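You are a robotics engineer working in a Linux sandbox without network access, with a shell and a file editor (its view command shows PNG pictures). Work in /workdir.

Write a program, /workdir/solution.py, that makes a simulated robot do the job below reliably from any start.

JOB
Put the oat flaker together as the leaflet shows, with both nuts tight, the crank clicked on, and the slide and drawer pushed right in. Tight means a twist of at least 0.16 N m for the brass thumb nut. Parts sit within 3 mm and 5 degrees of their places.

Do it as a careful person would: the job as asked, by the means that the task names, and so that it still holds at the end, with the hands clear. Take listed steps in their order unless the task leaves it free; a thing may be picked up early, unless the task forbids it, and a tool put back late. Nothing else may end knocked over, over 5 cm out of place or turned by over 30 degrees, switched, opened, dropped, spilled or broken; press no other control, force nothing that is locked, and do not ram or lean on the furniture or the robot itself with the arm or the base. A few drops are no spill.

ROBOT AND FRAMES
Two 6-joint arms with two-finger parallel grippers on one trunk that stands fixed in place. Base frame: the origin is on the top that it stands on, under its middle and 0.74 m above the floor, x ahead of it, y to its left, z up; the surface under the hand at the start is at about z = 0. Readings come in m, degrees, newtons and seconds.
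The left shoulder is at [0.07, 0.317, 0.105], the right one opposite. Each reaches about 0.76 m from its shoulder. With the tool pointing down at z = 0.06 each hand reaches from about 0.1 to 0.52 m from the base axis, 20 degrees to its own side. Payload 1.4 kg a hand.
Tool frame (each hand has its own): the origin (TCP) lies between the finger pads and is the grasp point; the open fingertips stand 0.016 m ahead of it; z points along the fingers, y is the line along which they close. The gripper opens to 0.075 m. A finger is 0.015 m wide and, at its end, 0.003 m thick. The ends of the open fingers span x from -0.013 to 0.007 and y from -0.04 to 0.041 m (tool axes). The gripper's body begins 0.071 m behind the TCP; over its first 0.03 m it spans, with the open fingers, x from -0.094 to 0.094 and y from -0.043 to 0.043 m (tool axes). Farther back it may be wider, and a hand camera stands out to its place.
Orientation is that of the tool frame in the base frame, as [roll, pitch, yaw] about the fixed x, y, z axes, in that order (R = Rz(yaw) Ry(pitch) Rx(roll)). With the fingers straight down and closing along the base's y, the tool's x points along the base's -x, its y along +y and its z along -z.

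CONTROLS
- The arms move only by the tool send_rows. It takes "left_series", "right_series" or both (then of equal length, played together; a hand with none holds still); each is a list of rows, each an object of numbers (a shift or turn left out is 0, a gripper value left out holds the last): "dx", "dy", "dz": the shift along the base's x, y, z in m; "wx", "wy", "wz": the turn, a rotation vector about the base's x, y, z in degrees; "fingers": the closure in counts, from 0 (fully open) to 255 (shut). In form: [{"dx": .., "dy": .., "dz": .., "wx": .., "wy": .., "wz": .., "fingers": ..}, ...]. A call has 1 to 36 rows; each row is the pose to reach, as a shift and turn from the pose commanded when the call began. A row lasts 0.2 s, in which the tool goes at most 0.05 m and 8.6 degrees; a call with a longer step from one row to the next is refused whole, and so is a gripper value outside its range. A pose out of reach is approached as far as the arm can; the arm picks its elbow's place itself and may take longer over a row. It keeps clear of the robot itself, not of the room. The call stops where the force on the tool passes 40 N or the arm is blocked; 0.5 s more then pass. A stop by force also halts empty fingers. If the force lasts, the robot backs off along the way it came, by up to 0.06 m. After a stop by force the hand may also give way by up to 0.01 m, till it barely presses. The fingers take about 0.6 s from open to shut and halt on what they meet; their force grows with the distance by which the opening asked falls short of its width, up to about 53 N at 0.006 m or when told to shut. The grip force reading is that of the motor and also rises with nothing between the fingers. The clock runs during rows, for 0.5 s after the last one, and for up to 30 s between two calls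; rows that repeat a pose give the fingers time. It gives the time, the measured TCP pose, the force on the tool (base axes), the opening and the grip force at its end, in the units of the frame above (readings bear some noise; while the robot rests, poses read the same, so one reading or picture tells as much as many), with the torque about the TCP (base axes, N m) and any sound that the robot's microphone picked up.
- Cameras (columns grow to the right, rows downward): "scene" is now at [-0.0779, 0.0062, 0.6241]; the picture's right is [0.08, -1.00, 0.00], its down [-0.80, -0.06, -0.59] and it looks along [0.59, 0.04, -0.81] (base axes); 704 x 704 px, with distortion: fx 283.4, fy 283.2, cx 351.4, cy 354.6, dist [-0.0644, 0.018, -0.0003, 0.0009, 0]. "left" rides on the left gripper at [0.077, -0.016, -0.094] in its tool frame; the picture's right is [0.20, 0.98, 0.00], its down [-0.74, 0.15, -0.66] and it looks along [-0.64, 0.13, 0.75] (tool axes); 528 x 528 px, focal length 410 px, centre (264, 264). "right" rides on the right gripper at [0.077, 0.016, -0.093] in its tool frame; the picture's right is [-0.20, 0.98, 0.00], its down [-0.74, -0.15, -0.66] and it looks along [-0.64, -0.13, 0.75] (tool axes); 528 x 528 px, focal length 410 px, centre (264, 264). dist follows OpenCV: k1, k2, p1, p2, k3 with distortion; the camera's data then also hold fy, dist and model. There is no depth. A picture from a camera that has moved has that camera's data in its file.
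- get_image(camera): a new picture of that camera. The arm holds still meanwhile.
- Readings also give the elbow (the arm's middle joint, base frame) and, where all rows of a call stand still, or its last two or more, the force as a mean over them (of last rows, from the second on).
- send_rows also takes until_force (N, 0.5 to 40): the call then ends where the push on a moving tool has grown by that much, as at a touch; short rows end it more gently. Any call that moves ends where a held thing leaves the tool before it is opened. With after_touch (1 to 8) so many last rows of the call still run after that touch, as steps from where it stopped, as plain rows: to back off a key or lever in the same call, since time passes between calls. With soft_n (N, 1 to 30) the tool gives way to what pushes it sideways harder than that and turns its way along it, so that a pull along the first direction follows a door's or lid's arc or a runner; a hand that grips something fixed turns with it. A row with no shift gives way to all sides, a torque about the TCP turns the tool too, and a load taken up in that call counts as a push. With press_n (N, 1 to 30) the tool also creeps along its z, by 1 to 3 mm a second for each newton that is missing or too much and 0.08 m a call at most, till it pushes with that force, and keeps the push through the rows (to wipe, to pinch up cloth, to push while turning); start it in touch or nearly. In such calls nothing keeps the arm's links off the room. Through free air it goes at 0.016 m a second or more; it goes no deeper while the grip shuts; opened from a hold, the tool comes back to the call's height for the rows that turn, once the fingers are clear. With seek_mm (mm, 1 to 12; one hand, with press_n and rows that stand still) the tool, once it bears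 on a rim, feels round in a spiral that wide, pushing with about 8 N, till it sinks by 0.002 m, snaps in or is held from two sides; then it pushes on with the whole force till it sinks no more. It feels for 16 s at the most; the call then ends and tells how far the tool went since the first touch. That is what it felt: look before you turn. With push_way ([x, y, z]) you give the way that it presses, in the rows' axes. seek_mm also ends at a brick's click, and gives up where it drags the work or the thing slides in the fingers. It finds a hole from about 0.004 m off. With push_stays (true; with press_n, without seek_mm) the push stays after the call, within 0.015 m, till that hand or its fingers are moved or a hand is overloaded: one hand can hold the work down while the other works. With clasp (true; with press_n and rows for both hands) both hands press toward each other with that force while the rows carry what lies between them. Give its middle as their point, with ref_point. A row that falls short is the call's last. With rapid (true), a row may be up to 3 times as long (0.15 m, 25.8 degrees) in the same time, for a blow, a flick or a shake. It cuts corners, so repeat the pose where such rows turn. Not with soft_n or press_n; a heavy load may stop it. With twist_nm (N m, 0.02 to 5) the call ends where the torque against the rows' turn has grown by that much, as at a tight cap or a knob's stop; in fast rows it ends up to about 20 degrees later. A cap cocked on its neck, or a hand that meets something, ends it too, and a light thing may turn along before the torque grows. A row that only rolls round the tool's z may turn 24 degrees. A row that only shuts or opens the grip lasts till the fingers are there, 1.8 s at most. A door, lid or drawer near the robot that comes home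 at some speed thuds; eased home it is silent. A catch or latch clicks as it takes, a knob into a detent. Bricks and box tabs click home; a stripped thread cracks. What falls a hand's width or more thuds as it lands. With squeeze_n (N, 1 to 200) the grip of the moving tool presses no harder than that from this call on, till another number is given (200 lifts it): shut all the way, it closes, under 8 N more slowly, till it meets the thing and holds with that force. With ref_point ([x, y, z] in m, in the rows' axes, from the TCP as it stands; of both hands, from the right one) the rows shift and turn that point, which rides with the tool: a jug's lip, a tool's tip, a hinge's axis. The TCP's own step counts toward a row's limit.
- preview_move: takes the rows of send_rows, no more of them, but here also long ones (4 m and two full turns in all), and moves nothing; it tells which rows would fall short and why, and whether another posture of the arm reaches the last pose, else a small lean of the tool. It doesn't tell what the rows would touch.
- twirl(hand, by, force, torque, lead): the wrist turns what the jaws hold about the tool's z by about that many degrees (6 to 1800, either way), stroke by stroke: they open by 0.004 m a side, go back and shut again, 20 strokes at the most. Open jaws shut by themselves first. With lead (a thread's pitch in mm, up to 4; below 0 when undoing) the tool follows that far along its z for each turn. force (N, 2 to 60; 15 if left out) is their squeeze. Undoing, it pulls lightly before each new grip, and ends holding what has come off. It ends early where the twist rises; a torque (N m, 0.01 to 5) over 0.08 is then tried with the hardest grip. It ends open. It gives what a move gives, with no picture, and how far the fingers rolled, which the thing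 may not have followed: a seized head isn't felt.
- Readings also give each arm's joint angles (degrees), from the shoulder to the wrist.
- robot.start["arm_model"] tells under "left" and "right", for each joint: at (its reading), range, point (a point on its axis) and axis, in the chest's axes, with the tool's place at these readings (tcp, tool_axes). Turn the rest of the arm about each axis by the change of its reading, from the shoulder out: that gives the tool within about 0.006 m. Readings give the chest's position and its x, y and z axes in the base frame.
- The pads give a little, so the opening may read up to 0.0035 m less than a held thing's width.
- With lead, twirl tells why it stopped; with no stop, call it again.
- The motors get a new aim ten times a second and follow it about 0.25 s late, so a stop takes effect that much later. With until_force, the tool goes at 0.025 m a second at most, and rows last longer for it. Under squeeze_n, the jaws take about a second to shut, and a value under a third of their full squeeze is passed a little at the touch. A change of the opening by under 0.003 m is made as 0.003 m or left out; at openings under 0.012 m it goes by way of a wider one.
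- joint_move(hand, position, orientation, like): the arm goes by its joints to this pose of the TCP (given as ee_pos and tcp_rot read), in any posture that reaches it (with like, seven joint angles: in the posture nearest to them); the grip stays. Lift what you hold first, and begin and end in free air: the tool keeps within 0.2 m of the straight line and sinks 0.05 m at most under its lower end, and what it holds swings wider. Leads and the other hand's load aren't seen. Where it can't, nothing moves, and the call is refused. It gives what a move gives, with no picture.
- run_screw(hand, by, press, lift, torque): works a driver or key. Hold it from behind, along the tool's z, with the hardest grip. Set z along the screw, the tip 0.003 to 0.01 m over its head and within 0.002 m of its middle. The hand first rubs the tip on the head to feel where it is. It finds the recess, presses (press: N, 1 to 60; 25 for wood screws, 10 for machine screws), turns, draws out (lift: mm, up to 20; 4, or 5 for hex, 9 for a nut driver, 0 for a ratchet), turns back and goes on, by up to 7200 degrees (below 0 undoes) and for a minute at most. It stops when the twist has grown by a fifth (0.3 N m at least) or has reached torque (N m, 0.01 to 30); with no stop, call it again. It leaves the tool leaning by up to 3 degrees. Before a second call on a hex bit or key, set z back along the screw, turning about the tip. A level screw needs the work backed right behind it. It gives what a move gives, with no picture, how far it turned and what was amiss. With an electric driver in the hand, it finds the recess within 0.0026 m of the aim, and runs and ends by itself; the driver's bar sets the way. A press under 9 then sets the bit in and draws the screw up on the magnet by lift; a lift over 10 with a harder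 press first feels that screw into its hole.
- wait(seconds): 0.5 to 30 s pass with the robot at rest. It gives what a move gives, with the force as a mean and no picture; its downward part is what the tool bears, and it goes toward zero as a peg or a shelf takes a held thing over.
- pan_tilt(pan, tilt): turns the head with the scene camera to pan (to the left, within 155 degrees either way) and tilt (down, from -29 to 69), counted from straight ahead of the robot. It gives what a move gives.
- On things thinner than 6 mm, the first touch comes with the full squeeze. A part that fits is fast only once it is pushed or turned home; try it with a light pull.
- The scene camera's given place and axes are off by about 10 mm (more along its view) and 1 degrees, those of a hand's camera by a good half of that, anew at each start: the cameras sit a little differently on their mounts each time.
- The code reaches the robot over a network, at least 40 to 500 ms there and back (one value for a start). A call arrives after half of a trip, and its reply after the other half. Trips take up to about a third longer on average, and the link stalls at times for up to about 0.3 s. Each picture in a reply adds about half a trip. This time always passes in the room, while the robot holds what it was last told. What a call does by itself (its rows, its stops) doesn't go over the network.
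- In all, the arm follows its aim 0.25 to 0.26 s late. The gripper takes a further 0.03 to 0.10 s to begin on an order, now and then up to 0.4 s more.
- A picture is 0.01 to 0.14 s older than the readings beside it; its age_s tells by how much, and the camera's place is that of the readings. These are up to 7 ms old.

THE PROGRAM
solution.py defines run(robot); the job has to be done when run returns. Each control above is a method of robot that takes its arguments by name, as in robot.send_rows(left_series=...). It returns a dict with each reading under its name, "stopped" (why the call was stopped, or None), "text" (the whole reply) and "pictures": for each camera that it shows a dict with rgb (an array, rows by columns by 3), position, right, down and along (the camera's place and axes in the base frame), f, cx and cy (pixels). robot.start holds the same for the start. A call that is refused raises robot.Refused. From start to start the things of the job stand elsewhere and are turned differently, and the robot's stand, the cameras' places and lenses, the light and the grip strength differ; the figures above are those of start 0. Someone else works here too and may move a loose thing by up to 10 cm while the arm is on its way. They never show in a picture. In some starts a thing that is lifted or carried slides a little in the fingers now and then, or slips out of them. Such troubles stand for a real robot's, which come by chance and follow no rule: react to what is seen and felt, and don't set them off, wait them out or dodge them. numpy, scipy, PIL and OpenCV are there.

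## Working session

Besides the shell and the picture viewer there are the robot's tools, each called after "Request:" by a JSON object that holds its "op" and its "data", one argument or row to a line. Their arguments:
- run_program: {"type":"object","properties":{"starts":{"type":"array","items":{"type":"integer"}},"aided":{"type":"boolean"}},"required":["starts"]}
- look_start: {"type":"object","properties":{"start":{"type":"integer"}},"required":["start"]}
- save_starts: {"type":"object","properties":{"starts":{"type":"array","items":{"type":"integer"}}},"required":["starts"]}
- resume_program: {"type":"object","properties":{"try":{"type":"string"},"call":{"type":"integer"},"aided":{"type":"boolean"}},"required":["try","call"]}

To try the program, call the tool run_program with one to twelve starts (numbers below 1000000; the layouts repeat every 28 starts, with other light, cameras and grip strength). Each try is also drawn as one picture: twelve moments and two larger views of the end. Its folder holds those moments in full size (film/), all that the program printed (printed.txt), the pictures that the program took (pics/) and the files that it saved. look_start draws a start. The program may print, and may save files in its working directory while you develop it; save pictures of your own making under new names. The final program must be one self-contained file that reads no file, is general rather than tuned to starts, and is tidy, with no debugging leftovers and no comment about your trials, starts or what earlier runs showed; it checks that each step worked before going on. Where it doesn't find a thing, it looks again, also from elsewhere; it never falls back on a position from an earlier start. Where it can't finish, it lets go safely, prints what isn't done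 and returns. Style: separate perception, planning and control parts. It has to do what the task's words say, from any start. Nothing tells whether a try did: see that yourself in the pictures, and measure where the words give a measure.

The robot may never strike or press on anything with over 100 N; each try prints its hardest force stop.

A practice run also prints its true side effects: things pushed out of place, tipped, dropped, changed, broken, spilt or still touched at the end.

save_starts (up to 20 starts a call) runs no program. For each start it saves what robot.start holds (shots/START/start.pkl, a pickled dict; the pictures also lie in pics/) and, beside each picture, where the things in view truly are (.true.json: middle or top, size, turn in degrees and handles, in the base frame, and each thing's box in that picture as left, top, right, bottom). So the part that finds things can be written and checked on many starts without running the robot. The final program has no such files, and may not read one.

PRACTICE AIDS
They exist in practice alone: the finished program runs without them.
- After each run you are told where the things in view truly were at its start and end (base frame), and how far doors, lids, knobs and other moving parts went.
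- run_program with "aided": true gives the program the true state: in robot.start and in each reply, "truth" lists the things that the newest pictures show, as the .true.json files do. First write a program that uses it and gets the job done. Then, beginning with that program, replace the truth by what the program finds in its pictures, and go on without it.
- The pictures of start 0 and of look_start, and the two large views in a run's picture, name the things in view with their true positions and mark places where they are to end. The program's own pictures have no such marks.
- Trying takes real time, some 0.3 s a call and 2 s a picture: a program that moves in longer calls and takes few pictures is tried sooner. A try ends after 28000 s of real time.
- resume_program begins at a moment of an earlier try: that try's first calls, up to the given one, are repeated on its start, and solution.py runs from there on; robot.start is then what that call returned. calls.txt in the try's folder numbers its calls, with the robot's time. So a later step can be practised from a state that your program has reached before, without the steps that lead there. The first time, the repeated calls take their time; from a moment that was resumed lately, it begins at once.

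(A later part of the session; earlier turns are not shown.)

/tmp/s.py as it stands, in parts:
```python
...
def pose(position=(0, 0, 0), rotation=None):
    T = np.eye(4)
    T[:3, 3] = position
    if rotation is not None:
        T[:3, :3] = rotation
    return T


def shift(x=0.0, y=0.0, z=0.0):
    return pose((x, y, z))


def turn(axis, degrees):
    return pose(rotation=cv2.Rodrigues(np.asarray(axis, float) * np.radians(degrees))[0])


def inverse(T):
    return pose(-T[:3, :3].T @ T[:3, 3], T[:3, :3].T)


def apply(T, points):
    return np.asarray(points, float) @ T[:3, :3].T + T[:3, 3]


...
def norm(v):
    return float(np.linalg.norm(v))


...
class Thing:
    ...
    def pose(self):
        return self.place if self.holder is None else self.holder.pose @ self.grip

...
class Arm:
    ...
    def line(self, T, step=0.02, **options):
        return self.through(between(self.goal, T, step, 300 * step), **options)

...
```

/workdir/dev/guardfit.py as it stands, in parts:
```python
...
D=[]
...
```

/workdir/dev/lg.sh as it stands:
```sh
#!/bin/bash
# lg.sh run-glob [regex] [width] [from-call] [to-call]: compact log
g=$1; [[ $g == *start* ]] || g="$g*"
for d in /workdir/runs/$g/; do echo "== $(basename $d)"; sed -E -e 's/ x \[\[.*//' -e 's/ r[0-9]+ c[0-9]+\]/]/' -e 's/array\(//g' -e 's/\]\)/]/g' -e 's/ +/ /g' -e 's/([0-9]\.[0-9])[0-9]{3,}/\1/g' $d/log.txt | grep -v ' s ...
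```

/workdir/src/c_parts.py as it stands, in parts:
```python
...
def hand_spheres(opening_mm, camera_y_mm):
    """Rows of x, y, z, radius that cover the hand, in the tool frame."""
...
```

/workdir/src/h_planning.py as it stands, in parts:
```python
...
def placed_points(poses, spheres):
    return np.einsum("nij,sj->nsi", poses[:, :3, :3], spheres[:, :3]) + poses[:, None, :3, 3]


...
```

```bash
cd /workdir; N=70 dev/lg.sh 060_start91 'TROUBLE|BUG|no path|shove|retrace|leant|stopped|preview|moves|DROP|out of' 210
```

```text
== 060_start91
[67 114s] moves bush [ 464.76 -150.19 10.54] [('right', 62, [ 0.5 , -0.01, -0.87], [354.24, -52.58])]
[77 127s] DROP bush 6 14 [406.05 -74.69 165.28]
[79 129s] TROUBLE back left bush let fall
[91 152s] moves bush [ 433.73 -151.83 10.55] [('right', 144, [ 0., -0., -1.], [ 280., -500.]), ('right', 17, [-0.35, -0.35, -0.87], [ 287.21, -492.79])]
[109 183s] moves bush [ 280.91 -501.79 10.55] [('right', 17, [-0.35, -0.35, -0.87], [ 287.21, -492.79])]
[127 207s] moves bush [ 283.89 -500.09 10.85] [('right', 36, [ 1. , -0.02, -0. ], [354.24, -52.58])]
[147 240s] TROUBLE back left bush the right arm cannot reach
[157 254s] TROUBLE back left bush the right arm cannot reach
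[167 272s] moves bush [554.66 -77.72 10.54] [('right', 87, [ 0.5 , -0.01, -0.87], [354.24, -52.58])]
[192 309s] moves bush [171.85 28.92 10.55] [('right', 64, [ 0.34, -0.01, -0.94], [ 352.57, -155.17])]
[219 350s] moves bush [ 91.23 183.62 10.54] [('right', 68, [ 0.17, -0. , -0.98], [323.15, -52.07])]
[222 355s] preview 34 right (row 31: the arm would meet the robot's body; short by 0.018 m and 1.0 degrees; no clear posture rea
[223 355s] preview 34 right (row 31: the arm would meet the robot's body; short by 0.018 m and 1.0 degrees; no clear posture rea
[224 355s] moves bush [ 91.23 183.62 10.54] [('left', 83, [ 0.34, -0.01, -0.94], [323.15, -52.07])]
[225 355s] preview 36 left (row 32: the arm would meet the robot's body; short by 0.01 m and 5.0 degrees; no clear posture reac
[226 355s] preview 36 left (row 32: the arm would meet the robot's body; short by 0.01 m and 5.0 degrees; no clear posture reac
[227 355s] moves bush [ 91.23 183.62 10.54] [('left', 66, [ 0.34, -0.01, -0.94], [323.15, -52.07])]
[228 355s] preview 19 left (row 17: the arm would meet the robot's body; short by 0.027 m and 5.0 degrees; no clear posture rea
[229 355s] preview 19 left (row 17: the arm would meet the robot's body; short by 0.027 m and 5.0 degrees; no clear posture rea
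[230 355s] moves bush [ 91.23 183.62 10.54] [('left', 63, [ 0.5 , -0.01, -0.87], [323.15, -52.07])]
[231 355s] preview 38 left (row 33: the arm would meet the robot's body; short by 0.009 m and 3.0 degrees; no clear posture rea
[232 355s] preview 38 left (row 34: the arm would meet the robot's body; short by 0.021 m and 11.0 degrees; no clear posture re
[233 355s] moves bush [ 91.23 183.62 10.54] [('left', 72, [ 0., 0., -1.], [240., 60.]), ('right', 68, [ 0.17, -0. , -0.98], [323.15, -52.07])]
[234 355s] preview 19 left (row 17: the arm would meet the robot's body; short by 0.027 m and 4.0 degrees; no clear posture rea
[235 355s] preview 19 left (row 17: the arm would meet the robot's body; short by 0.027 m and 4.0 degrees; no clear posture rea
[236 355s] moves bush [ 91.23 183.62 10.54] [('left', 82, [-0.13, -0.32, -0.94], [240., 60.]), ('right', 68, [ 0.17, -0. , -0.98], [323.15, -52.07])]
[237 355s] preview 20 left (row 18: the arm would meet the robot's body; short by 0.025 m and 5.0 degrees; no clear posture rea
[238 355s] preview 20 left (row 18: the arm would meet the robot's body; short by 0.025 m and 6.0 degrees; no clear posture rea
[239 355s] moves bush [ 91.23 183.62 10.54] [('left', 73, [ 0., 0., -1.], [160., -20.]), ('right', 68, [ 0.17, -0. , -0.98], [323.15, -52.07])]
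[240 355s] preview 36 left (row 31: the arm would meet the robot's body; short by 0.009 m and 5.0 degrees; no clear posture rea
[241 355s] preview 36 left (row 31: the arm would meet the robot's body; short by 0.009 m and 5.0 degrees; no clear posture rea
[242 355s] moves bush [ 91.23 183.62 10.54] [('left', 186, [-0.35, -0.35, -0.87], [240., 60.]), ('right', 77, [ 0.17, -0. , -0.98], [323.15, -52.07])]
[245 370s] call send_rows {} stopped: None | left hand out of reach, approached as far as the arm can: row 25 (row 25: the arm would meet the robot's body; short by 0.003 m and 1.0 degrees)
[245 370s] TROUBLE front left bush an arm was stopped: left hand out of reach, approached as far as the arm can
[250 375s] moves bush [ 91.4 181.9 10.55] [('right', 174, [ 0.19, 0.46, -0.87], [160., -20.]), ('right', 77, [ 0.17, -0. , -0.98], [323.15, -52.07])]
[253 381s] preview 33 right (row 31: the arm would meet the robot's body; short by 0.018 m and 2.0 degrees; no clear posture rea
[254 381s] preview 33 right (row 31: the arm would meet the robot's body; short by 0.018 m and 2.0 degrees; no clear posture rea
[275 381s] no path left 0.04
[276 381s] preview 27 left (row 24: the arm would meet the robot's body; short by 0.015 m and 3.0 degrees; another posture of t
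[277 381s] preview 26 left (row 23: the arm would meet the robot's body; short by 0.016 m and 4.0 degrees; another posture of t
[280 381s] no path left 0.04
[281 381s] preview 30 left (row 29: the arm would meet the robot's body; short by 0.025 m and 0.0 degrees; another posture of t
[282 381s] preview 30 left (row 29: the arm would meet the robot's body; short by 0.025 m and 0.0 degrees; another posture of t
[291 381s] no path left 0.04
[292 381s] preview 23 left (row 19: the arm would meet the robot's body; short by 0.008 m and 2.0 degrees; no clear posture rea
[293 381s] preview 23 left (row 19: the arm would meet the robot's body; short by 0.008 m and 2.0 degrees; no clear posture rea
[299 381s] no path left 0.04
[300 381s] preview 47 left (row 33: the arm would meet the robot's body; short by 0.012 m and 9.0 degrees; no clear posture rea
[301 381s] preview 50 left (row 32: the arm would meet the robot's body; short by 0.005 m and 3.0 degrees; no clear posture rea
[301 381s] no path left 0.04
[302 381s] preview 28 left (row 25: the arm would meet the robot's body; short by 0.016 m and 4.0 degrees; no clear posture rea
[303 381s] preview 29 left (row 22: the arm would meet the robot's body; short by 0.006 m and 4.0 degrees; no clear posture rea
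[342 381s] no path left 0.04
[343 381s] preview 40 left (row 34: the arm would meet the robot's body; short by 0.029 m and 8.0 degrees; no clear posture rea
[344 381s] preview 44 left (row 33: the arm would meet the robot's body; short by 0.014 m and 4.0 degrees; no clear posture rea
[344 381s] no path left 0.04
[345 381s] preview 45 left (row 34: the arm would meet the robot's body; short by 0.017 m and 9.0 degrees; no clear posture rea
[346 381s] preview 46 left (row 33: the arm would meet the robot's body; short by 0.013 m and 11.0 degrees; no clear posture re
[346 381s] no path left 0.04
[347 381s] preview 34 right (row 33: the arm would meet the robot's body; short by 0.02 m and 0.0 degrees; another posture of th
[348 381s] preview 34 right (row 33: the arm would meet the robot's body; short by 0.02 m and 0.0 degrees; another posture of th
[465 381s] no path left 0.04
[466 381s] preview 25 left (row 22: the arm would meet the robot's body; short by 0.013 m and 4.0 degrees; another posture of t
[467 381s] preview 29 left (row 21: the arm would meet the robot's body; short by 0.019 m and 4.0 degrees; another posture of t
[470 381s] no path left 0.04
[471 381s] preview 48 left (row 36: the arm would meet the robot's body; short by 0.04 m and 0.0 degrees; no clear posture reac
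[472 381s] preview 48 left (row 36: the arm would meet the robot's body; short by 0.041 m and 0.0 degrees; no clear posture rea
[472 381s] no path left 0.04
[473 381s] preview 32 left (row 31: the arm would meet the robot's body; short by 0.026 m and 0.0 degrees; no clear posture rea
[474 381s] preview 37 left (row 36: the arm would meet the robot's body; short by 0.028 m and 0.0 degrees; no clear posture rea
```

```bash
cd /workdir; cat src/e_world.py; grep -n "def hand_spheres" -A32 src/*.py | cut -d: -f3- | head -60
```

```text
# =====================================================================================
# The world: the kinds of part, the ways to hold them, and where everything is believed to be
# =====================================================================================

FINGERTIP = 0.016


def pinches(centre, closing, width, depths, cost=0.0, along=None, leans=range(-180, 180, 10)):
    """Grasps that close along one axis, with the fingertips reaching so many mm past the centre.

    Gives rows of (tool pose in the part's frame, width, cost), one for each lean about the closing
    axis, counted from the direction given as along.
    """
    closing = unit(closing)
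    if along is None:
        along = -Z if abs(closing[2]) < 0.5 else X
    rows = []
    for lean, depth, side in itertools.product(leans, depths, BOTH):
        z = turn(closing, lean)[:3, :3] @ along
        rotation = np.stack([np.cross(side * closing, z), side * closing, z], 1)
        position = np.array(centre) * MM + z * (depth * MM - FINGERTIP)
        rows.append((pose(position, rotation), width * MM, cost + 0.5 * (depths[0] - depth)))
    return rows


def turns(axis, step, period=360):
    return [turn(axis, angle) for angle in np.arange(0, period, step)]


def fingers_fit(shape, grasp, width):
    spheres = hand_spheres(int(width / MM) + 5, 0)
    return (shape.distance(apply(grasp, spheres[:, :3])) > spheres[:, 3]).all()


def on_table(shape, T):
    return lifted(T, -apply(T, shape.corners)[:, 2].min())


class Kind:
    """A sort of thing.

    lying lists the turns in which it can rest on the table, the usual one first, and it is set down in
    the first so many of them; alike lists the turns that leave it looking the same; the tint is its redness
    and yellowness against the table's.  What is set out facing the robot is turned from it by the angle
    named facing at the most.
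    """

    def __init__(self, name, shape, count=1, tint=None, lying=(np.eye(4),), halting=1, alike=(np.eye(4),), grasps=(),
                 facing=180):
        self.name, self.shape, self.count, self.tint = name, shape, count, tint
        self.alike, self.facing = list(alike), facing
        self.lying = [on_table(shape, T) for T in lying]
        self.halting = self.lying[:halting]
        grasps = [row for row in grasps if fingers_fit(shape, *row[:2])]
        self.grasps, self.widths, self.costs = (np.array([row[k] for row in grasps]) for k in range(3))

    def yaws(self, place, step, most=180):
        """The turns about the upright that make a difference to a thing that lies so."""
        up = place[2, :3]
        yaws = np.arange(0, 360 / sum(up @ T[:3, :3] @ up > 0.99 for T in self.alike), step)
        return yaws[np.abs(wrap(yaws)) <= most]

    def at(self, spot, yaw, lying):
        """The pose in which its middle is over a spot on the table."""
        place = turn(Z, yaw) @ lying
        return shift(*(spot - apply(place, self.shape.middle))[:2]) @ place


def roller_grasps():
    return [row for spin in turns(Y, 15) for y in (-12, 0, 12) for row in
            pinches((0, y, 0), spin[:3, 0], 30, [5], abs(y) / 6, -spin[:3, 2], range(-40, 41, 20))]


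def round_grasps(height, width, depths):
    return [row for spin in turns(Z, 15, 180) for row in
            pinches((0, 0, height), spin[:3, 0], width, depths, leans=range(-60, 61, 10))]


def hopper_grasps():
    """Pinches of the rim that stay above the funnel's slope, however they lean, and of the neck."""
    leans = range(-60, 61, 10)
    rim = [(lifted(T, 0.096 - apply(T, FINGER_OUTLINE[1:4] * MM)[:, 2].min()), width, cost) for side in turns(Z, 90)
           for T, width, cost in pinches(side[:3, :3] @ [57.25, 0, 100], side[:3, 0], 5.9, [5.5], leans=leans)]
    return rim + [row for side in BOTH for row in pinches((0, 29.3 * side, 8), Y, 17, [8], along=Z, leans=leans)]


def drawer_grasps():
    leans = range(-60, 61, 10)
    sides = [row for side in BOTH for x, cost in ((20, 0), (45, 1)) for row in
             pinches((x, 35.85 * side, 40), Y, 4.7, [8], cost, leans=leans)]
    ends = [row for x, width in ((-2.1, 11.5), (87.85, 4.7)) for row in
            pinches((x, 0, 46), X, width, [8, 4], 1, leans=leans)]
    knob = [row for spin in turns(X, 22.5, 180) for row in
            pinches((-24.4, 0, 29.8), spin[:3, 1], 22, [4], 40, X, range(-80, 81, 20))]
    return sides + ends + knob


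def crank_grasps():
    plate = [row for side in BOTH for row in pinches((0, -16.7, -35), Y, 6, [4], 1, side * X, range(-50, 51, 10))]
    handle = [row for y, cost in ((-58, 0), (-42, 1)) for row in pinches((0, y, -75), Z, 19.2, [6], cost)]
    return plate + handle + pinches((0, -11, 0), X, 20, [5], along=Y, leans=range(-45, 46, 5))


HALF_TURNS = turns(Z, 180)
WEIGHTS = {"bush": 0.4, "short roller": 2.8, "long roller": 2.9, "guard": 0.2, "clamp": 0.5, "nut": 0.5, "crank": 0.8,
           "hopper": 2.2, "slide": 0.6, "drawer": 0.95, "lid": 1.2}
KINDS = {kind.name: kind for kind in (
    Kind("leaflet", LEAFLET, tint=(0.21, -0.02), facing=10), Kind("frame", FRAME, tint=(0.48, 0.22), facing=60),
    Kind("hopper", HOPPER, tint=(0.56, 0.24), grasps=hopper_grasps(),
         lying=[np.eye(4), turn(X, 76.4), turn(X, -76.4), turn(Y, 78.9), turn(Y, -78.9), turn(X, 180)]),
    Kind("bowl", BOWL, tint=(0.2, -0.06), alike=turns(Z, 15)),
    Kind("drawer", DRAWER, tint=(0.54, 0.2), grasps=drawer_grasps(),
         lying=[np.eye(4), *(turn(Y, 4.9) @ turn(X, 90 * side) for side in BOTH), turn(Y, 90), turn(Y, 176.6)]),
    Kind("lid", LID, tint=(0.54, 0.09), alike=turns(Z, 90), grasps=round_grasps(29, 25.8, [8])),
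    Kind("roller rest", REST), Kind("guard block", GUARD_BLOCK, alike=HALF_TURNS),
    Kind("long roller", LONG_ROLLER, alike=turns(Y, 15), grasps=roller_grasps()),
    Kind("short roller", SHORT_ROLLER, alike=[flip @ spin for flip in HALF_TURNS for spin in turns(Y, 15)],
         grasps=roller_grasps()),
    Kind("guard", GUARD, 2, alike=HALF_TURNS, halting=0,
         grasps=pinches((0, 0, 50), X, 3.8, [7, 4], leans=range(-60, 61, 10))),
    Kind("slide", SLIDE, tint=(0.21, -0.05), lying=[np.eye(4), turn(Y, 170)],
         grasps=[row for z, along in ((10, -Z), (5, Z)) for row in
                 pinches((-8.5, 0, z), Y, 28.8, [4], 0, along, range(-70, 71, 10))]),
    Kind("clamp", CLAMP, 2, (0.22, -0.11), alike=HALF_TURNS, lying=[np.eye(4), turn(X, 180), turn(X, 90)],
         grasps=pinches((0, 0, 10), Y, 24, [5, 3]) + pinches((0, 0, 8.5), X, 62, [4], 5)),
    Kind("crank", CRANK, tint=(0.42, -0.02), grasps=crank_grasps(), facing=60,
         lying=[turn(Y, -90), turn(X, -79.2), turn(Y, 90)], halting=2),
    Kind("nut", NUT, 2, (0.75, 0.56), alike=turns(Z, 15), lying=[np.eye(4), turn(X, 90)],
         grasps=round_grasps(9, 23.8, [4])),
    Kind("bush", BUSH, 4, (1.04, 0.35), alike=HALF_TURNS,
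         grasps=pinches((0, 0, 10), Y, 30.8, [5.5, 3.5]) + pinches((0, 0, 13), X, 19, [4], 4),
         lying=[np.eye(4), turn(X, 180), turn(Y, 90), turn(X, 90)]))}
STANDS = {
    "full roller rest": (("roller rest", np.eye(4)), ("long roller", shift(-0.0313, 0, 0.024)),
                         ("short roller", shift(0.0313, 0, 0.024))),
    "full guard block": (("guard block", np.eye(4)), ("guard", shift(-0.024, 0, 0.005)), ("guard", shift(0.024, 0, 0.005)))}
KINDS.update({name: Kind(name, merged([(KINDS[member].shape, T) for member, T in STANDS[name]]), tint=(0.25, -0.03), **more)
              for name, more in zip(STANDS, ({"facing": 60}, {"alike": HALF_TURNS}))})
STOOD = {member: name for name, members in STANDS.items() for member, _ in members}
SET_OUT = [kind for kind in KINDS.values() if kind.name not in STOOD]


class Thing:
    """One thing in the room.  While an arm holds it, its pose follows from that arm's."""

    def __init__(self, kind, place):
        self.kind, self.shape = kind, kind.shape
        self.place, self.fitted, self.tumbled = place, False, False
        self.holder = self.grasp = self.grip = self.grasped = self.width = None

    @property
    def pose(self):
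        return self.place if self.holder is None else self.holder.pose @ self.grip

    @property
    def middle(self):
        return apply(self.pose, self.shape.middle)

    @property
    def dropped(self):
        return self.holder.opening < 0.5 * self.width

    @property
    def askew(self):
        """Whether it lies otherwise than it usually does."""
        return self.pose[2, :3] @ self.kind.lying[0][2, :3] < 0.99

    @property
    def top(self):
        return apply(self.pose, self.shape.corners)[:, 2].max()

    def distance(self, points):
        return self.shape.distance(apply(inverse(self.pose), points))


def obstacle(place, xs, ys, zs):
    return Thing(Kind("obstacle", Shape([block(xs, ys, zs, 0)])), place)


class World:
    """The frame, the other things and the two arms."""

    def __init__(self, arms):
        self.arms, self.frame = arms, None
        self.forget()

    def forget(self):
        """Strikes off everything but the robot's own trunk, mast and plates, and the frame if that has been found."""
        self.table, self.lost = None, []
        self.things = [obstacle(np.eye(4), (-50, 50), (-50, 50), (0, 50)),
                       obstacle(np.eye(4), (-110, 25), (-25, 25), (0, 700))]
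        self.things += [obstacle(arm.nominal.mount, (-38, 38), (-102, 102), (0, 2)) for arm in self.arms]
        self.things += [self.frame] if self.frame else []

    def add(self, name, place):
        self.things.append(Thing(KINDS[name], place))
        return self.things[-1]

    def lose(self, thing):
        """Strikes a thing off that is not where it was thought to be."""
        self.lost.append(thing)
        self.things.remove(thing)

    def unpack(self, stand):
        """Counts a stand and the parts on it as separate things from now on."""
        self.things.remove(stand)
        for name, T in STANDS[stand.kind.name]:
            self.add(name, stand.place @ T)

    def missing(self, kind):
        return len(self.named(kind.name)) < kind.count

    def taken(self, point, but):
        """Whether a point lies in some other thing."""
        return any(norm(point - thing.middle) < 0.012 or thing.distance(point[None])[0] < 0.002
                   for thing in self.things if thing is not but)

    def named(self, name):
        return [thing for thing in self.things if thing.kind.name == name]

    def is_loose(self, thing):
        return thing.kind.name in KINDS and thing is not self.frame and not thing.fitted and not thing.holder

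    def loose(self, name):
        return [thing for thing in self.named(name) if not thing.fitted]

    def movable(self):
        """The loose parts that may be put elsewhere for a while."""
        return [thing for name in WEIGHTS if name not in STOOD for thing in self.loose(name)]

    def other(self, arm):
        return self.arms[1] if arm is self.arms[0] else self.arms[0]

    def load(self, arm):
        return next((thing for thing in self.things if thing.holder is arm), None)
def hand_spheres(opening_mm, camera_y_mm):
src/c_parts.py-139-    """Rows of x, y, z, radius that cover the hand, in the tool frame."""
src/c_parts.py-140-    rows = BODY_SPHERES + [(87, camera_y_mm, -105, 20)]

src/c_parts.py-142-        radius = thickness / 2

src/c_parts.py-144-            rows += [(x, side * (opening_mm / 2 + radius), z, radius) for side in BOTH]
src/c_parts.py-145-    return np.array(rows) * MM
```

```bash
cd /workdir; python3 dev/guardfit.py; cat > /tmp/g3.py <<'E'
__name__='x'; exec(open('/workdir/dev/guardfit.py').read())
import PIL.Image as I, PIL.ImageDraw as ID
# plot where a central hand point is at boundary
im=I.new('RGB',(1500,1000),'white'); dr=ID.Draw(im)
for j,d in enumerate(D):
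    m=d['why']==1; P=apply_=np.einsum('nij,j->ni',d['T'][m][:,:3,:3],[0,0,-.09])+d['T'][m][:,:3,3]
    for p in P:
        c=int(np.clip(p[2]/.35,0,1)*255)
        x,y=750-p[1]*1200,400+j*500-p[0]*1200; dr.ellipse((x-2,y-2,x+2,y+2),fill=(c,0,255-c))
    for p in (d['mount'],d['omount'],np.zeros(3)):
        x,y=750-p[1]*1200,400+j*500-p[0]*1200; dr.ellipse((x-6,y-6,x+6,y+6),fill='green')
im.save('/workdir/view/a.png')
E
python3 /tmp/g3.py; sed -n 118,137p src/c_parts.py
```

```text
left [0.06 0.3  0.  ] [ 0.06 -0.3   0.  ] [[0.062, -0.32, 0.105], [0.06, -0.298, 0.368], [0.078, -0.528, 0.47], [0.082, -0.575, 0.413]]
1 own 0 531 [-20.  -3.   7.  27.  40.]
1 own 1 695 [-29.  -9.   7.  26.  40.]
1 own 2 180 [-31. -15.   6.  24.  44.]
1 other 0 209 [-30. -16.   3.  25.  37.]
1 other 1 12 [-31. -25.  12.  30.  35.]
1 other 2 57 [-35. -13.   4.  24.  42.]
1 mast 1 31 [-39. -27.  -5.  16.  30.]
1 mast 2 158 [-48. -18.  -1.  17.  33.]
1 trunk 0 396 [-32. -10.  -1.  10.  26.]
1 trunk 1 203 [-23.  -9.   8.  28.  43.]
1 trunk 2 364 [-45. -24.  -4.  15.  38.]
2 other 0 58 [-38. -27. -16.  -3.   5.]
2 other 1 17 [-61. -44.  -6.  15.  18.]
2 other 2 28 [-47. -37. -16.  -1.  23.]
2 upper 0 37 [-36. -27. -11.   3.  20.]
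2 upper 2 45 [-45. -29. -18.  -4.   7.]
ok [-41. -32. -19.  -3.]
right [ 0.06 -0.3   0.  ] [0.06 0.3  0.  ] [[0.062, 0.32, 0.105], [0.06, 0.297, 0.368], [0.08, 0.527, 0.468], [0.084, 0.574, 0.412]]
1 own 0 494 [-24. -16.  -4.  18.  34.]
1 own 1 733 [-27.  -7.   8.  26.  45.]
1 own 2 154 [-47. -26.  -9.  15.  47.]
1 other 0 268 [-34. -20.   3.  18.  38.]
1 other 1 18 [-35. -24.   9.  28.  46.]
1 other 2 55 [-31.  -9.   9.  29.  42.]
1 mast 1 36 [-33. -15.   6.  25.  33.]
1 mast 2 154 [-47. -25.  -2.  20.  36.]
1 trunk 0 356 [-32. -23. -11.   4.  22.]
1 trunk 1 200 [-30. -11.   9.  27.  42.]
1 trunk 2 358 [-48. -28.  -4.  20.  35.]
2 other 0 61 [-45. -34. -26. -13.  -7.]
2 other 1 23 [-54. -39. -16.   8.  16.]
2 other 2 34 [-51. -36. -23. -13.   2.]
2 upper 0 29 [-37. -28. -18. -10.  -5.]
2 upper 1 11 [-38. -26. -17.   8.  15.]
2 upper 2 45 [-44. -35. -21.  -7.  17.]
ok [-70. -35. -20.  -5.]
    root = [(7.2, 30, -68), (7.2, 2.5, -68), (-85, 3, -68), (-85, 26, -68), *knee]
    solids = [Solid((np.array(points) + [0, opening_mm / 2, 0]) * [1, side, 1], 0)
              for points in (blade, root) for side in BOTH]
    return Shape(solids + [block((-97, 8), (-48, 48), (-92, -66), 0), rod(2, (-44, 0), 32, (-92, -180), 0, 8)])


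def outline_shape(opening_mm):
    """The outline of the fingers as the hand's own camera sees it."""
    lines = [(FINGER_OUTLINE + [0, opening_mm / 2, 0]) * [1, side, 1] for side in BOTH]
    return Shape([block((-94, 8), (-48, 48), (-110, -100), 0)], lines, 0.001)


FINGER_SECTIONS = [(14.2, -5.4, 3), (11, -8.4, 3.3), (7, -12, 4), (2, -16.5, 5), (-4, -22, 6), (-12, -29, 8),
                   (-22, -38, 12), (-34, -49, 17), (-48, -62, 23), (-60, -97, 25)]
BODY_SPHERES = [(x, y, -82, 20) for x in (-80, -45, -10) for y in (-26, 0, 26)] + [
    (x, 35 * side, -77, 11) for x in (-87, -62, -27) for side in BOTH] + [
    (-44, 0, -112, 34), (-44, 0, -150, 38), (10, 0, -112, 14), (35, 0, -110, 14), (60, 0, -108, 14)]


@functools.lru_cache(maxsize=None)
```

View /workdir/view/a.png

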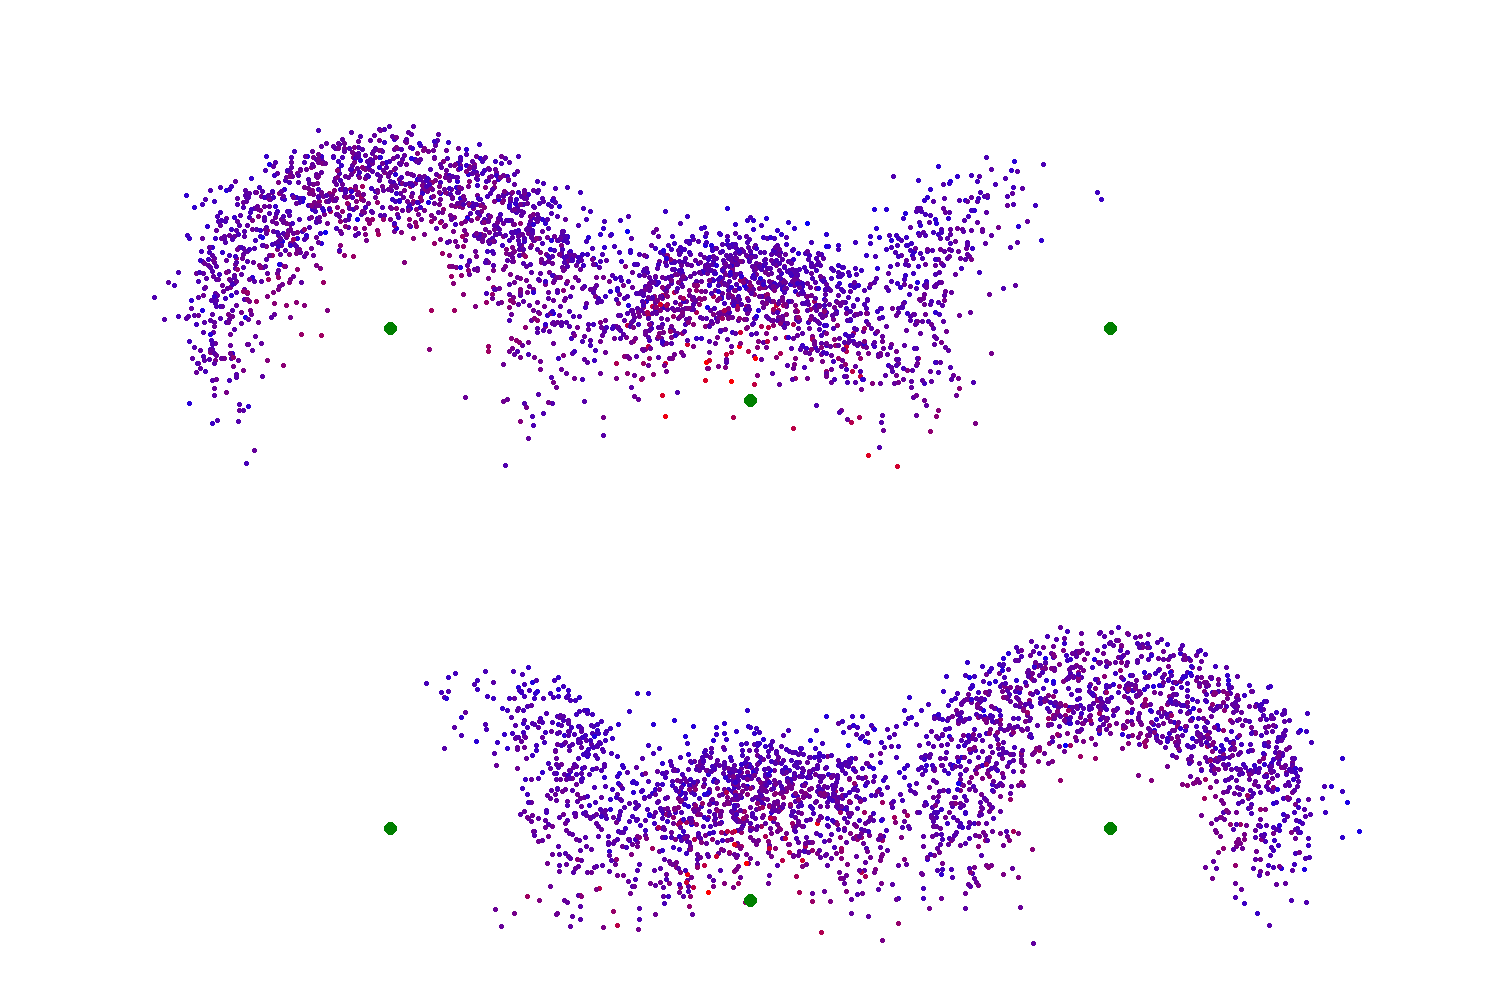

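```bash
cd /workdir; cat > /tmp/g4.py <<'E'
__name__='x'; exec(open('/workdir/dev/guardfit.py').read())
from scipy.spatial import cKDTree
import PIL.Image as I, PIL.ImageDraw as ID
# which post point gives the thinnest surface in tool frame?
d=D[0]
for d in D:
  m=d['why']==1; T=d['T'][m]; Ti=np.linalg.inv(T); C=np.einsum('nij,j->ni',T[:,:3,:3],[0,0,-.09])+T[:,:3,3]
  own=(np.linalg.norm((C-d['mount'])[:,:2],axis=1)<.2)&(np.abs(C[:,1])>.2)
  for z in (0,.03,.05,.07,.09,.11,.13):
    P=(Ti[own]@np.r_[d['mount'][:2],z,1])[:,:3]-[0,0,-.09]; r=np.linalg.norm(P,axis=1); u=P/r[:,None]
    dd,ii=cKDTree(u).query(u,6); e=r-np.median(r[ii[:,1:]],1); print(d['side'],z,own.sum(),(np.percentile(np.abs(e),[50,80,95])*1e3).round(1))
d=D[0]; m=d['why']==1; T=d['T'][m]; Ti=np.linalg.inv(T); C=np.einsum('nij,j->ni',T[:,:3,:3],[0,0,-.09])+T[:,:3,3]
own=(np.linalg.norm((C-d['mount'])[:,:2],axis=1)<.2)&(np.abs(C[:,1])>.2)
P=(Ti[own]@np.r_[d['mount'][:2],.06,1])[:,:3]
im=I.new('RGB',(1500,1000),'white'); dr=ID.Draw(im)
for k,(lo,hi) in enumerate([(-.25,-.13),(-.13,-.09),(-.09,-.06),(-.06,-.03),(-.03,0),(0,.1)]):
    ox,oy=250+k%3*500,250+k//3*500; dr.text((ox-240,oy-240),str((lo,hi)),fill='black'); dr.line((ox-100,oy,ox+100,oy),fill='gray'); dr.line((ox,oy-100,ox,oy+100),fill='gray')
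    for p in P[(P[:,2]>lo)&(P[:,2]<hi)]:
        x,y=ox+p[0]*1000,oy+p[1]*1000; c=int((p[2]-lo)/(hi-lo)*255); dr.ellipse((x-2,y-2,x+2,y+2),fill=(c,0,255-c))
im.save('/workdir/view/a.png')
E
python3 /tmp/g4.py
```

```text
left 0 1111 [13.5 27.9 49.3]
left 0.03 1111 [12.2 25.2 39.8]
left 0.05 1111 [10.1 22.3 36.9]
left 0.07 1111 [ 8.4 21.  33.9]
left 0.09 1111 [ 7.3 19.8 34.6]
left 0.11 1111 [ 8.5 20.6 37.8]
left 0.13 1111 [12.1 25.7 43.1]
right 0 1118 [15.7 30.8 48.4]
right 0.03 1118 [13.2 26.7 43.9]
right 0.05 1118 [11.2 23.1 37.6]
right 0.07 1118 [ 8.6 20.  34. ]
right 0.09 1118 [ 7.2 18.3 35.8]
right 0.11 1118 [ 7.5 18.8 38.5]
right 0.13 1118 [11.1 25.1 43.5]
```

View /workdir/view/a.png

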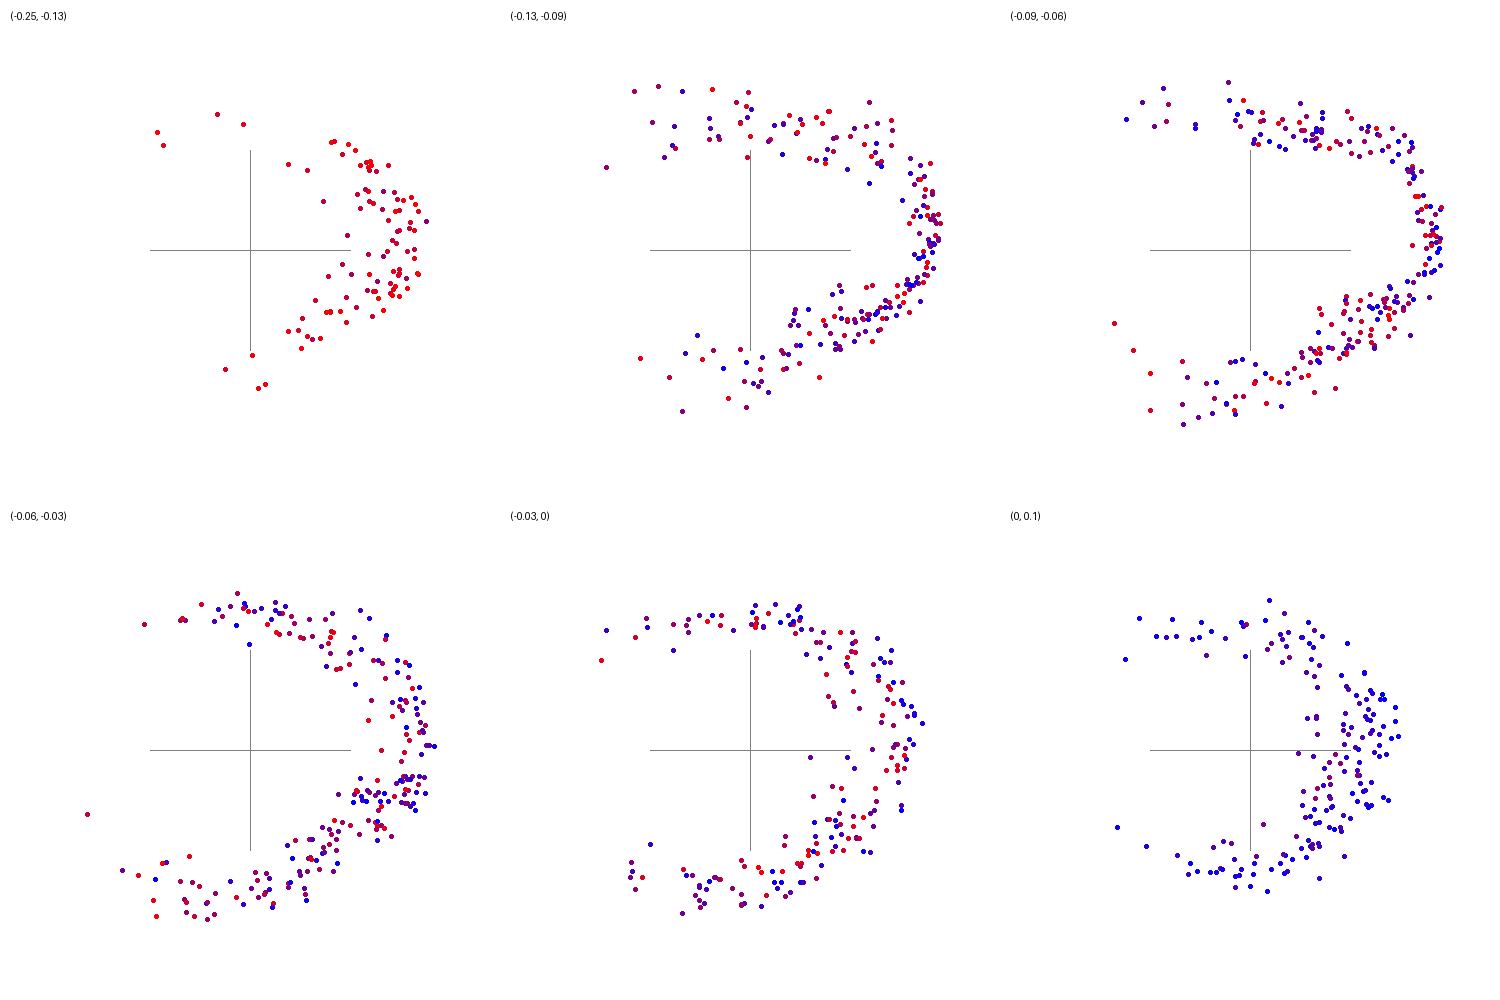

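```bash
cd /workdir; ls -d runs/*start{7,35,63,91}; N=12 dev/lg.sh 057_start63 'preview|moves bush|shove' 230; grep -c . runs/060_start91/log.txt;  N=400 dev/lg.sh 060_start91 'TROUBLE|BUG|shove|retrace|leant|stopped:|moves|DROP|out of' 250 | sed -n 22,50p; grep -m3 -n "row 1:\|row 2:" runs/060_start91/log.txt
```

```text
runs/014_start7
runs/015_start7
runs/017_start7
runs/018_start7
runs/037_start7
runs/056_start63
runs/057_start63
runs/060_start91
== 057_start63
[61 91s] moves bush [ 465.45 -148.64 10.54] [('right', 62, [ 0.5 , -0.01, -0.87], [354.21, -52.43])]
[85 122s] moves bush [170.93 28.02 10.55] [('right', 81, [ 0.34, -0. , -0.94], [ 352.53, -155.02])]
[109 155s] moves bush [558.28 -79.13 10.54] [('right', 62, [ 0.5 , -0.01, -0.87], [323.12, -51.92])]
[133 186s] moves bush [ 90.81 183.41 10.55] [('right', 68, [ 0.17, -0. , -0.98], [ 321.44, -154.51])]
[136 192s] preview 34 right (row 31: the arm would meet the robot's body; short by 0.018 m and 1.0 degrees; no clear posture rea
[137 192s] preview 34 right (row 31: the arm would meet the robot's body; short by 0.018 m and 1.0 degrees; no clear posture rea
[138 192s] moves bush [ 90.81 183.41 10.55] [('left', 63, [ 0.5 , -0.01, -0.87], [ 321.44, -154.51])]
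[139 192s] preview 43 left (row 32: the arm would meet the robot's body; short by 0.005 m and 4.0 degrees; no clear posture rea
[140 192s] preview 40 left (row 31: the arm would meet the robot's body; short by 0.011 m and 7.0 degrees; no clear posture rea
[141 192s] moves bush [ 90.81 183.41 10.55] [('left', 72, [ 0., 0., -1.], [240., 60.]), ('right', 68, [ 0.17, -0. , -0.98], [ 321.44, -154.51])]
[142 192s] preview 20 left (row 17: the arm would meet the robot's body; short by 0.01 m and 2.0 degrees; no clear posture reac
[143 192s] preview 20 left (row 17: the arm would meet the robot's body; short by 0.01 m and 2.0 degrees; no clear posture reac
1920
[250 375s] moves bush [ 91.4 181.9 10.55] [('right', 174, [ 0.19, 0.46, -0.87], [160., -20.]), ('right', 77, [ 0.17, -0. , -0.98], [323.15, -52.07])]
[575 749s] shove bush [ 91.4 181.9 10.55] [-23.1 9.57 0. ] right [-0.61 0.35 -0.71]
[578 752s] call send_rows {} stopped: None | right hand out of reach, approached as far as the arm can: row 5 (row 5: the arm would meet the robot's body; short by 0.008 m and 0.0 degrees)
[579 754s] TROUBLE front left bush an arm was stopped: right hand out of reach, approached as far as the arm can
[985 775s] TROUBLE front left bush no hand can take the bush
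[988 1123s] moves bush [ 282.4 -502.26 10.85] [('right', 48, [ 0.87, -0.01, -0.5 ], [323.15, -52.07])]
[998 1138s] DROP bush 5 28 [ 394.49 -367.94 118.2 ]
[1000 1140s] TROUBLE front left bush let fall
[1010 1157s] moves bush [ 86.48 182.05 10.54] [('right', 77, [ 0.17, -0. , -0.98], [323.15, -52.07])]
[1015 1162s] moves bush [ 86.48 182.05 10.54] [('left', 87, [ 0.5 , -0.01, -0.87], [323.15, -52.07])]
[1018 1162s] moves bush [ 86.48 182.05 10.54] [('left', 66, [ 0.34, -0.01, -0.94], [323.15, -52.07])]
[1021 1162s] moves bush [ 86.48 182.05 10.54] [('left', 86, [ 0.5 , -0.01, -0.87], [323.15, -52.07])]
[1024 1162s] moves bush [ 86.48 182.05 10.54] [('left', 73, [ 0., 0., -1.], [160., -20.]), ('right', 68, [ 0.17, -0. , -0.98], [323.15, -52.07])]
[1027 1162s] moves bush [ 86.48 182.05 10.54] [('left', 67, [ 0.13, 0.32, -0.94], [240., 60.]), ('right', 68, [ 0.17, -0. , -0.98], [323.15, -52.07])]
[1030 1162s] moves bush [ 86.48 182.05 10.54] [('left', 72, [ 0., 0., -1.], [240., 60.]), ('right', 68, [ 0.17, -0. , -0.98], [323.15, -52.07])]
[1033 1162s] moves bush [ 86.48 182.05 10.54] [('left', 175, [ 0.5 , -0. , -0.87], [240., 60.]), ('right', 68, [ 0.17, -0. , -0.98], [323.15, -52.07])]
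[1036 1180s] call send_rows {} stopped: None | left hand out of reach, approached as far as the arm can: row 26 (row 26: the arm would meet the robot's body; short by 0.005 m and 2.0 degrees)
[1036 1180s] TROUBLE front left bush an arm was stopped: left hand out of reach, approached as far as the arm can
[1041 1185s] moves bush [ 88.01 180.51 10.54] [('right', 174, [ 0.19, 0.46, -0.87], [160., -20.]), ('right', 77, [ 0.17, -0. , -0.98], [323.15, -52.07])]
[1210 1433s] shove bush [ 88.01 180.51 10.54] [-40. 0. 0.] left [-0.71 -0. -0.71]
[1219 1445s] moves bush [ 57.42 183.04 10.55] [('right', 76, [-0.07, -0.16, -0.98], [160., -20.]), ('right', 68, [ 0.17, -0. , -0.98], [323.15, -52.07])]
[1530 2118s] shove bush [ 57.42 183.04 10.55] [-9.57 23.1 0. ] right [ 0. 0.82 -0.57]
[1533 2122s] call send_rows {} stopped: stopped in row 5 (right hand): the force on the tool passed its limit at 40 N (the readings are from after the stop); the commanded pose is now the measured one | stops so far: 1, the hardest at 40 N / stopped 
[1534 2123s] TROUBLE front left bush an arm was stopped: stopped in row 5 (right hand): the force on the tool passed its limit at 40 N (the readings are from after the stop); the commanded pose is now the measured one
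[1539 2131s] moves bush [ 398.39 -450.66 10.85] [('right', 44, [ 0.94, -0.02, -0.34], [323.15, -52.07])]
[1593 2216s] TROUBLE front left bush the bush does not go in
[1641 2285s] TROUBLE front left bush the bush does not go in
[1678 2337s] moves bush [ 56.08 186.91 10.55] [('right', 72, [-0., -0., -1.], [ 321.48, -154.66])]
[1681 2337s] moves bush [ 56.08 186.91 10.55] [('left', 63, [ 0.5 , -0.01, -0.87], [ 321.48, -154.66])]
1809:[1957 3014s r4468 c2233]   call send_rows {} stopped: None | right hand out of reach, approached as far as the arm can: row 1 (row 1: the arm would meet the robot's body; short by 0.022 m and 0.0 degrees) / stops so far: 1, the hardest at 40 N
1811:[1958 3014s r4470 c2233] preview 6 right (row 1: the arm would meet the robot's body; short by 0.006 m and 2.0 degrees; another posture of th
1812:[1959 3014s r4471 c2233] preview 7 right (row 1: the arm would meet the robot's body; short by 0.005 m and 2.0 degrees; another posture of thls: cannot access 'runs/*start35': No such file or directory
```

```bash
cd /workdir; cat > /tmp/g5.py <<'E'
__name__='x'; exec(open('/workdir/dev/guardfit.py').read())
rng=np.random.default_rng(int(sys.argv[1]))
A=[];W=[]
for d in D:
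    m=d['why']<2; T=d['T'][m]; C=np.einsum('nij,j->ni',T[:,:3,:3],[0,0,-.09])+T[:,:3,3]
    own=(np.linalg.norm((C-d['mount'])[:,:2],axis=1)<.24)&(np.abs(C[:,1])>.24)&(C[:,1]*d['mount'][1]>0)
    F=np.array([inverse(pose(d['mount'])@turn(Z,q[0])) for q in d['Q'][m][own]])
    if d['side']=='left': A=F@T[own]; W=d['why'][m][own]; Q=d['Q'][m][own]
print(len(A),(W==1).sum())
def gaps(x,no):
    O=x[:4*no].reshape(-1,4); S=x[4*no:].reshape(-1,4); P=placed_points(A,S)
    return (np.linalg.norm(P[:,:,None]-O[:,:3],axis=3)-S[:,3,None]-O[:,3]).reshape(len(A),-1)
def res(x,no,x0):
    g=gaps(x,no).min(1); return np.r_[np.where(W==1,g,np.minimum(g,0))*1e3,(x-x0)*30]
O=np.array([(0,0,40,70),(20,35,105,60),(20,-35,105,60),(0,0,160,60),(0,0,80,60)])*MM
S=np.array([(87,-16,-105,25),(-10,35,-80,20),(-10,-35,-80,20),(-80,35,-80,20),(-80,-35,-80,20),(-44,0,-150,38),(0,40,0,10),(0,-40,0,10),(40,0,-110,20)])*MM
x0=np.r_[O.ravel(),S.ravel()]; x=x0+rng.normal(0,.003,len(x0))
for fs in (10,4,2):
    x=least_squares(res,x,args=(len(O),x0),loss='soft_l1',f_scale=fs,max_nfev=30,x_scale=.01).x; r=res(x,len(O),x0)[:len(A)]
    print('med %.2f p90 %.1f p99 %.1f'%tuple(np.percentile(np.abs(r[W==1]),[50,90,99])),flush=True)
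k=gaps(x,len(O)).argmin(1)[W==1]
for i,o in enumerate(x[:4*len(O)].reshape(-1,4)): print('O',(o*1e3).round(),(k%len(O)==i).sum())
for i,o in enumerate(x[4*len(O):].reshape(-1,4)): print('S',(o*1e3).round(),(k//len(O)==i).sum())
print([round(np.corrcoef(r[W==1],Q[W==1,j])[0,1],2) for j in range(6)])
E
time python3 /tmp/g5.py 0
```

```text
1422 919
med 3.45 p90 9.5 p99 16.8
med 3.32 p90 9.7 p99 17.0
med 3.15 p90 10.4 p99 17.3
O [103.  40.  66.  15.] 93
O [ 36.  -0. 120.  43.] 329
O [106. -32.  74.  14.] 180
O [  7.   6. 151.  44.] 113
O [15.  1. 95. 60.] 204
S [  78.  -15. -111.    9.] 434
S [-14.  44. -73.  10.] 133
S [ -9. -47. -63.   6.] 84
S [-64.  53. -74.   3.] 45
S [-74. -50. -75.   5.] 41
S [ -50.   -2. -172.   18.] 16
S [ -6.  42. -23.   6.] 88
S [  7. -29. -14.   4.] 51
S [   5.   -8. -125.    6.] 27
[np.float64(0.12), np.float64(0.37), np.float64(-0.11), np.float64(0.06), np.float64(0.02), np.float64(0.03)]
real	0m15.038s
user	0m14.903s
sys	0m0.108s
```

```bash
cd /workdir; cat > /tmp/g6.py <<'E'
__name__='x'; exec(open('/workdir/dev/guardfit.py').read())
import PIL.Image as I, PIL.ImageDraw as ID
# carve: mark voxels that real hand spheres occupy in any allowed pose, in a chosen frame
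mode=sys.argv[1]
pts=[]
for d in D:
    S=hand_spheres(75 if d['side']=='left' else 30,-16 if d['side']=='left' else 16); S=S[S[:,3]>.004]
    dirs=np.array([v for v in itertools.product((-1,0,1),repeat=3) if any(v)],float); dirs/=np.linalg.norm(dirs,axis=1)[:,None]
    surf=(S[:,None,:3]+S[:,None,3:]*dirs).reshape(-1,3)
    for T,q in zip(d['T'],d['Q']):
        F={'base':np.eye(4),'l1':inverse(pose(d['mount'])@turn(Z,q[0])),'l2':inverse(pose(d['mount'])@turn(Z,q[0])@shift(.02,0,.105)@turn(Y,q[1]))}[mode]
        P=apply(F@T,surf); 
        if mode!='base': P=P[(np.abs(P)<.25).all(1)]
        pts.append(P.astype(np.float32))
P=np.vstack(pts); print(len(P))
im=I.new('RGB',(1500,1000),'white'); a=np.array(im)
zs={'base':[0,.03,.06,.09,.12,.15,.2,.3],'l1':[0,.03,.06,.09,.12,.15,.18],'l2':[-.09,-.06,-.03,0,.03,.06,.12]}[mode]
if mode=='base':
  a=np.full((1400,1400,3),255,np.uint8)
  for k,(lo,hi) in enumerate(zip(zs,zs[1:])):
    p=P[(P[:,2]>lo)&(P[:,2]<hi)&(np.abs(P[:,1])<.43)&(P[:,0]<.25)&(P[:,0]>-.15)]; ox,oy=350+k%2*700,220+k//2*350
    a[(oy-p[:,0]*800).astype(int),(ox-p[:,1]*800).astype(int)]=0; a[oy,ox-340:ox+340:8]=(255,0,0); a[oy-200:oy+100:8,ox]=(255,0,0)
else:
  for k,(lo,hi) in enumerate(zip(zs,zs[1:])):
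    p=P[(P[:,2]>lo)&(P[:,2]<hi)&(np.abs(P[:,:2])<.16).all(1)]; ox,oy=250+k%3*500,250+k//3*500
    a[(oy-p[:,0]*1500).astype(int),(ox-p[:,1]*1500).astype(int)]=0; a[oy,ox-225:ox+226:15]=(255,0,0); a[oy-225:oy+226:15,ox]=(255,0,0)
I.fromarray(a).save('/workdir/view/%s.png'%mode)
E
for m in base l1 l2; do python3 /tmp/g6.py $m; done
```

```text
14170884
7798551
8385745
```

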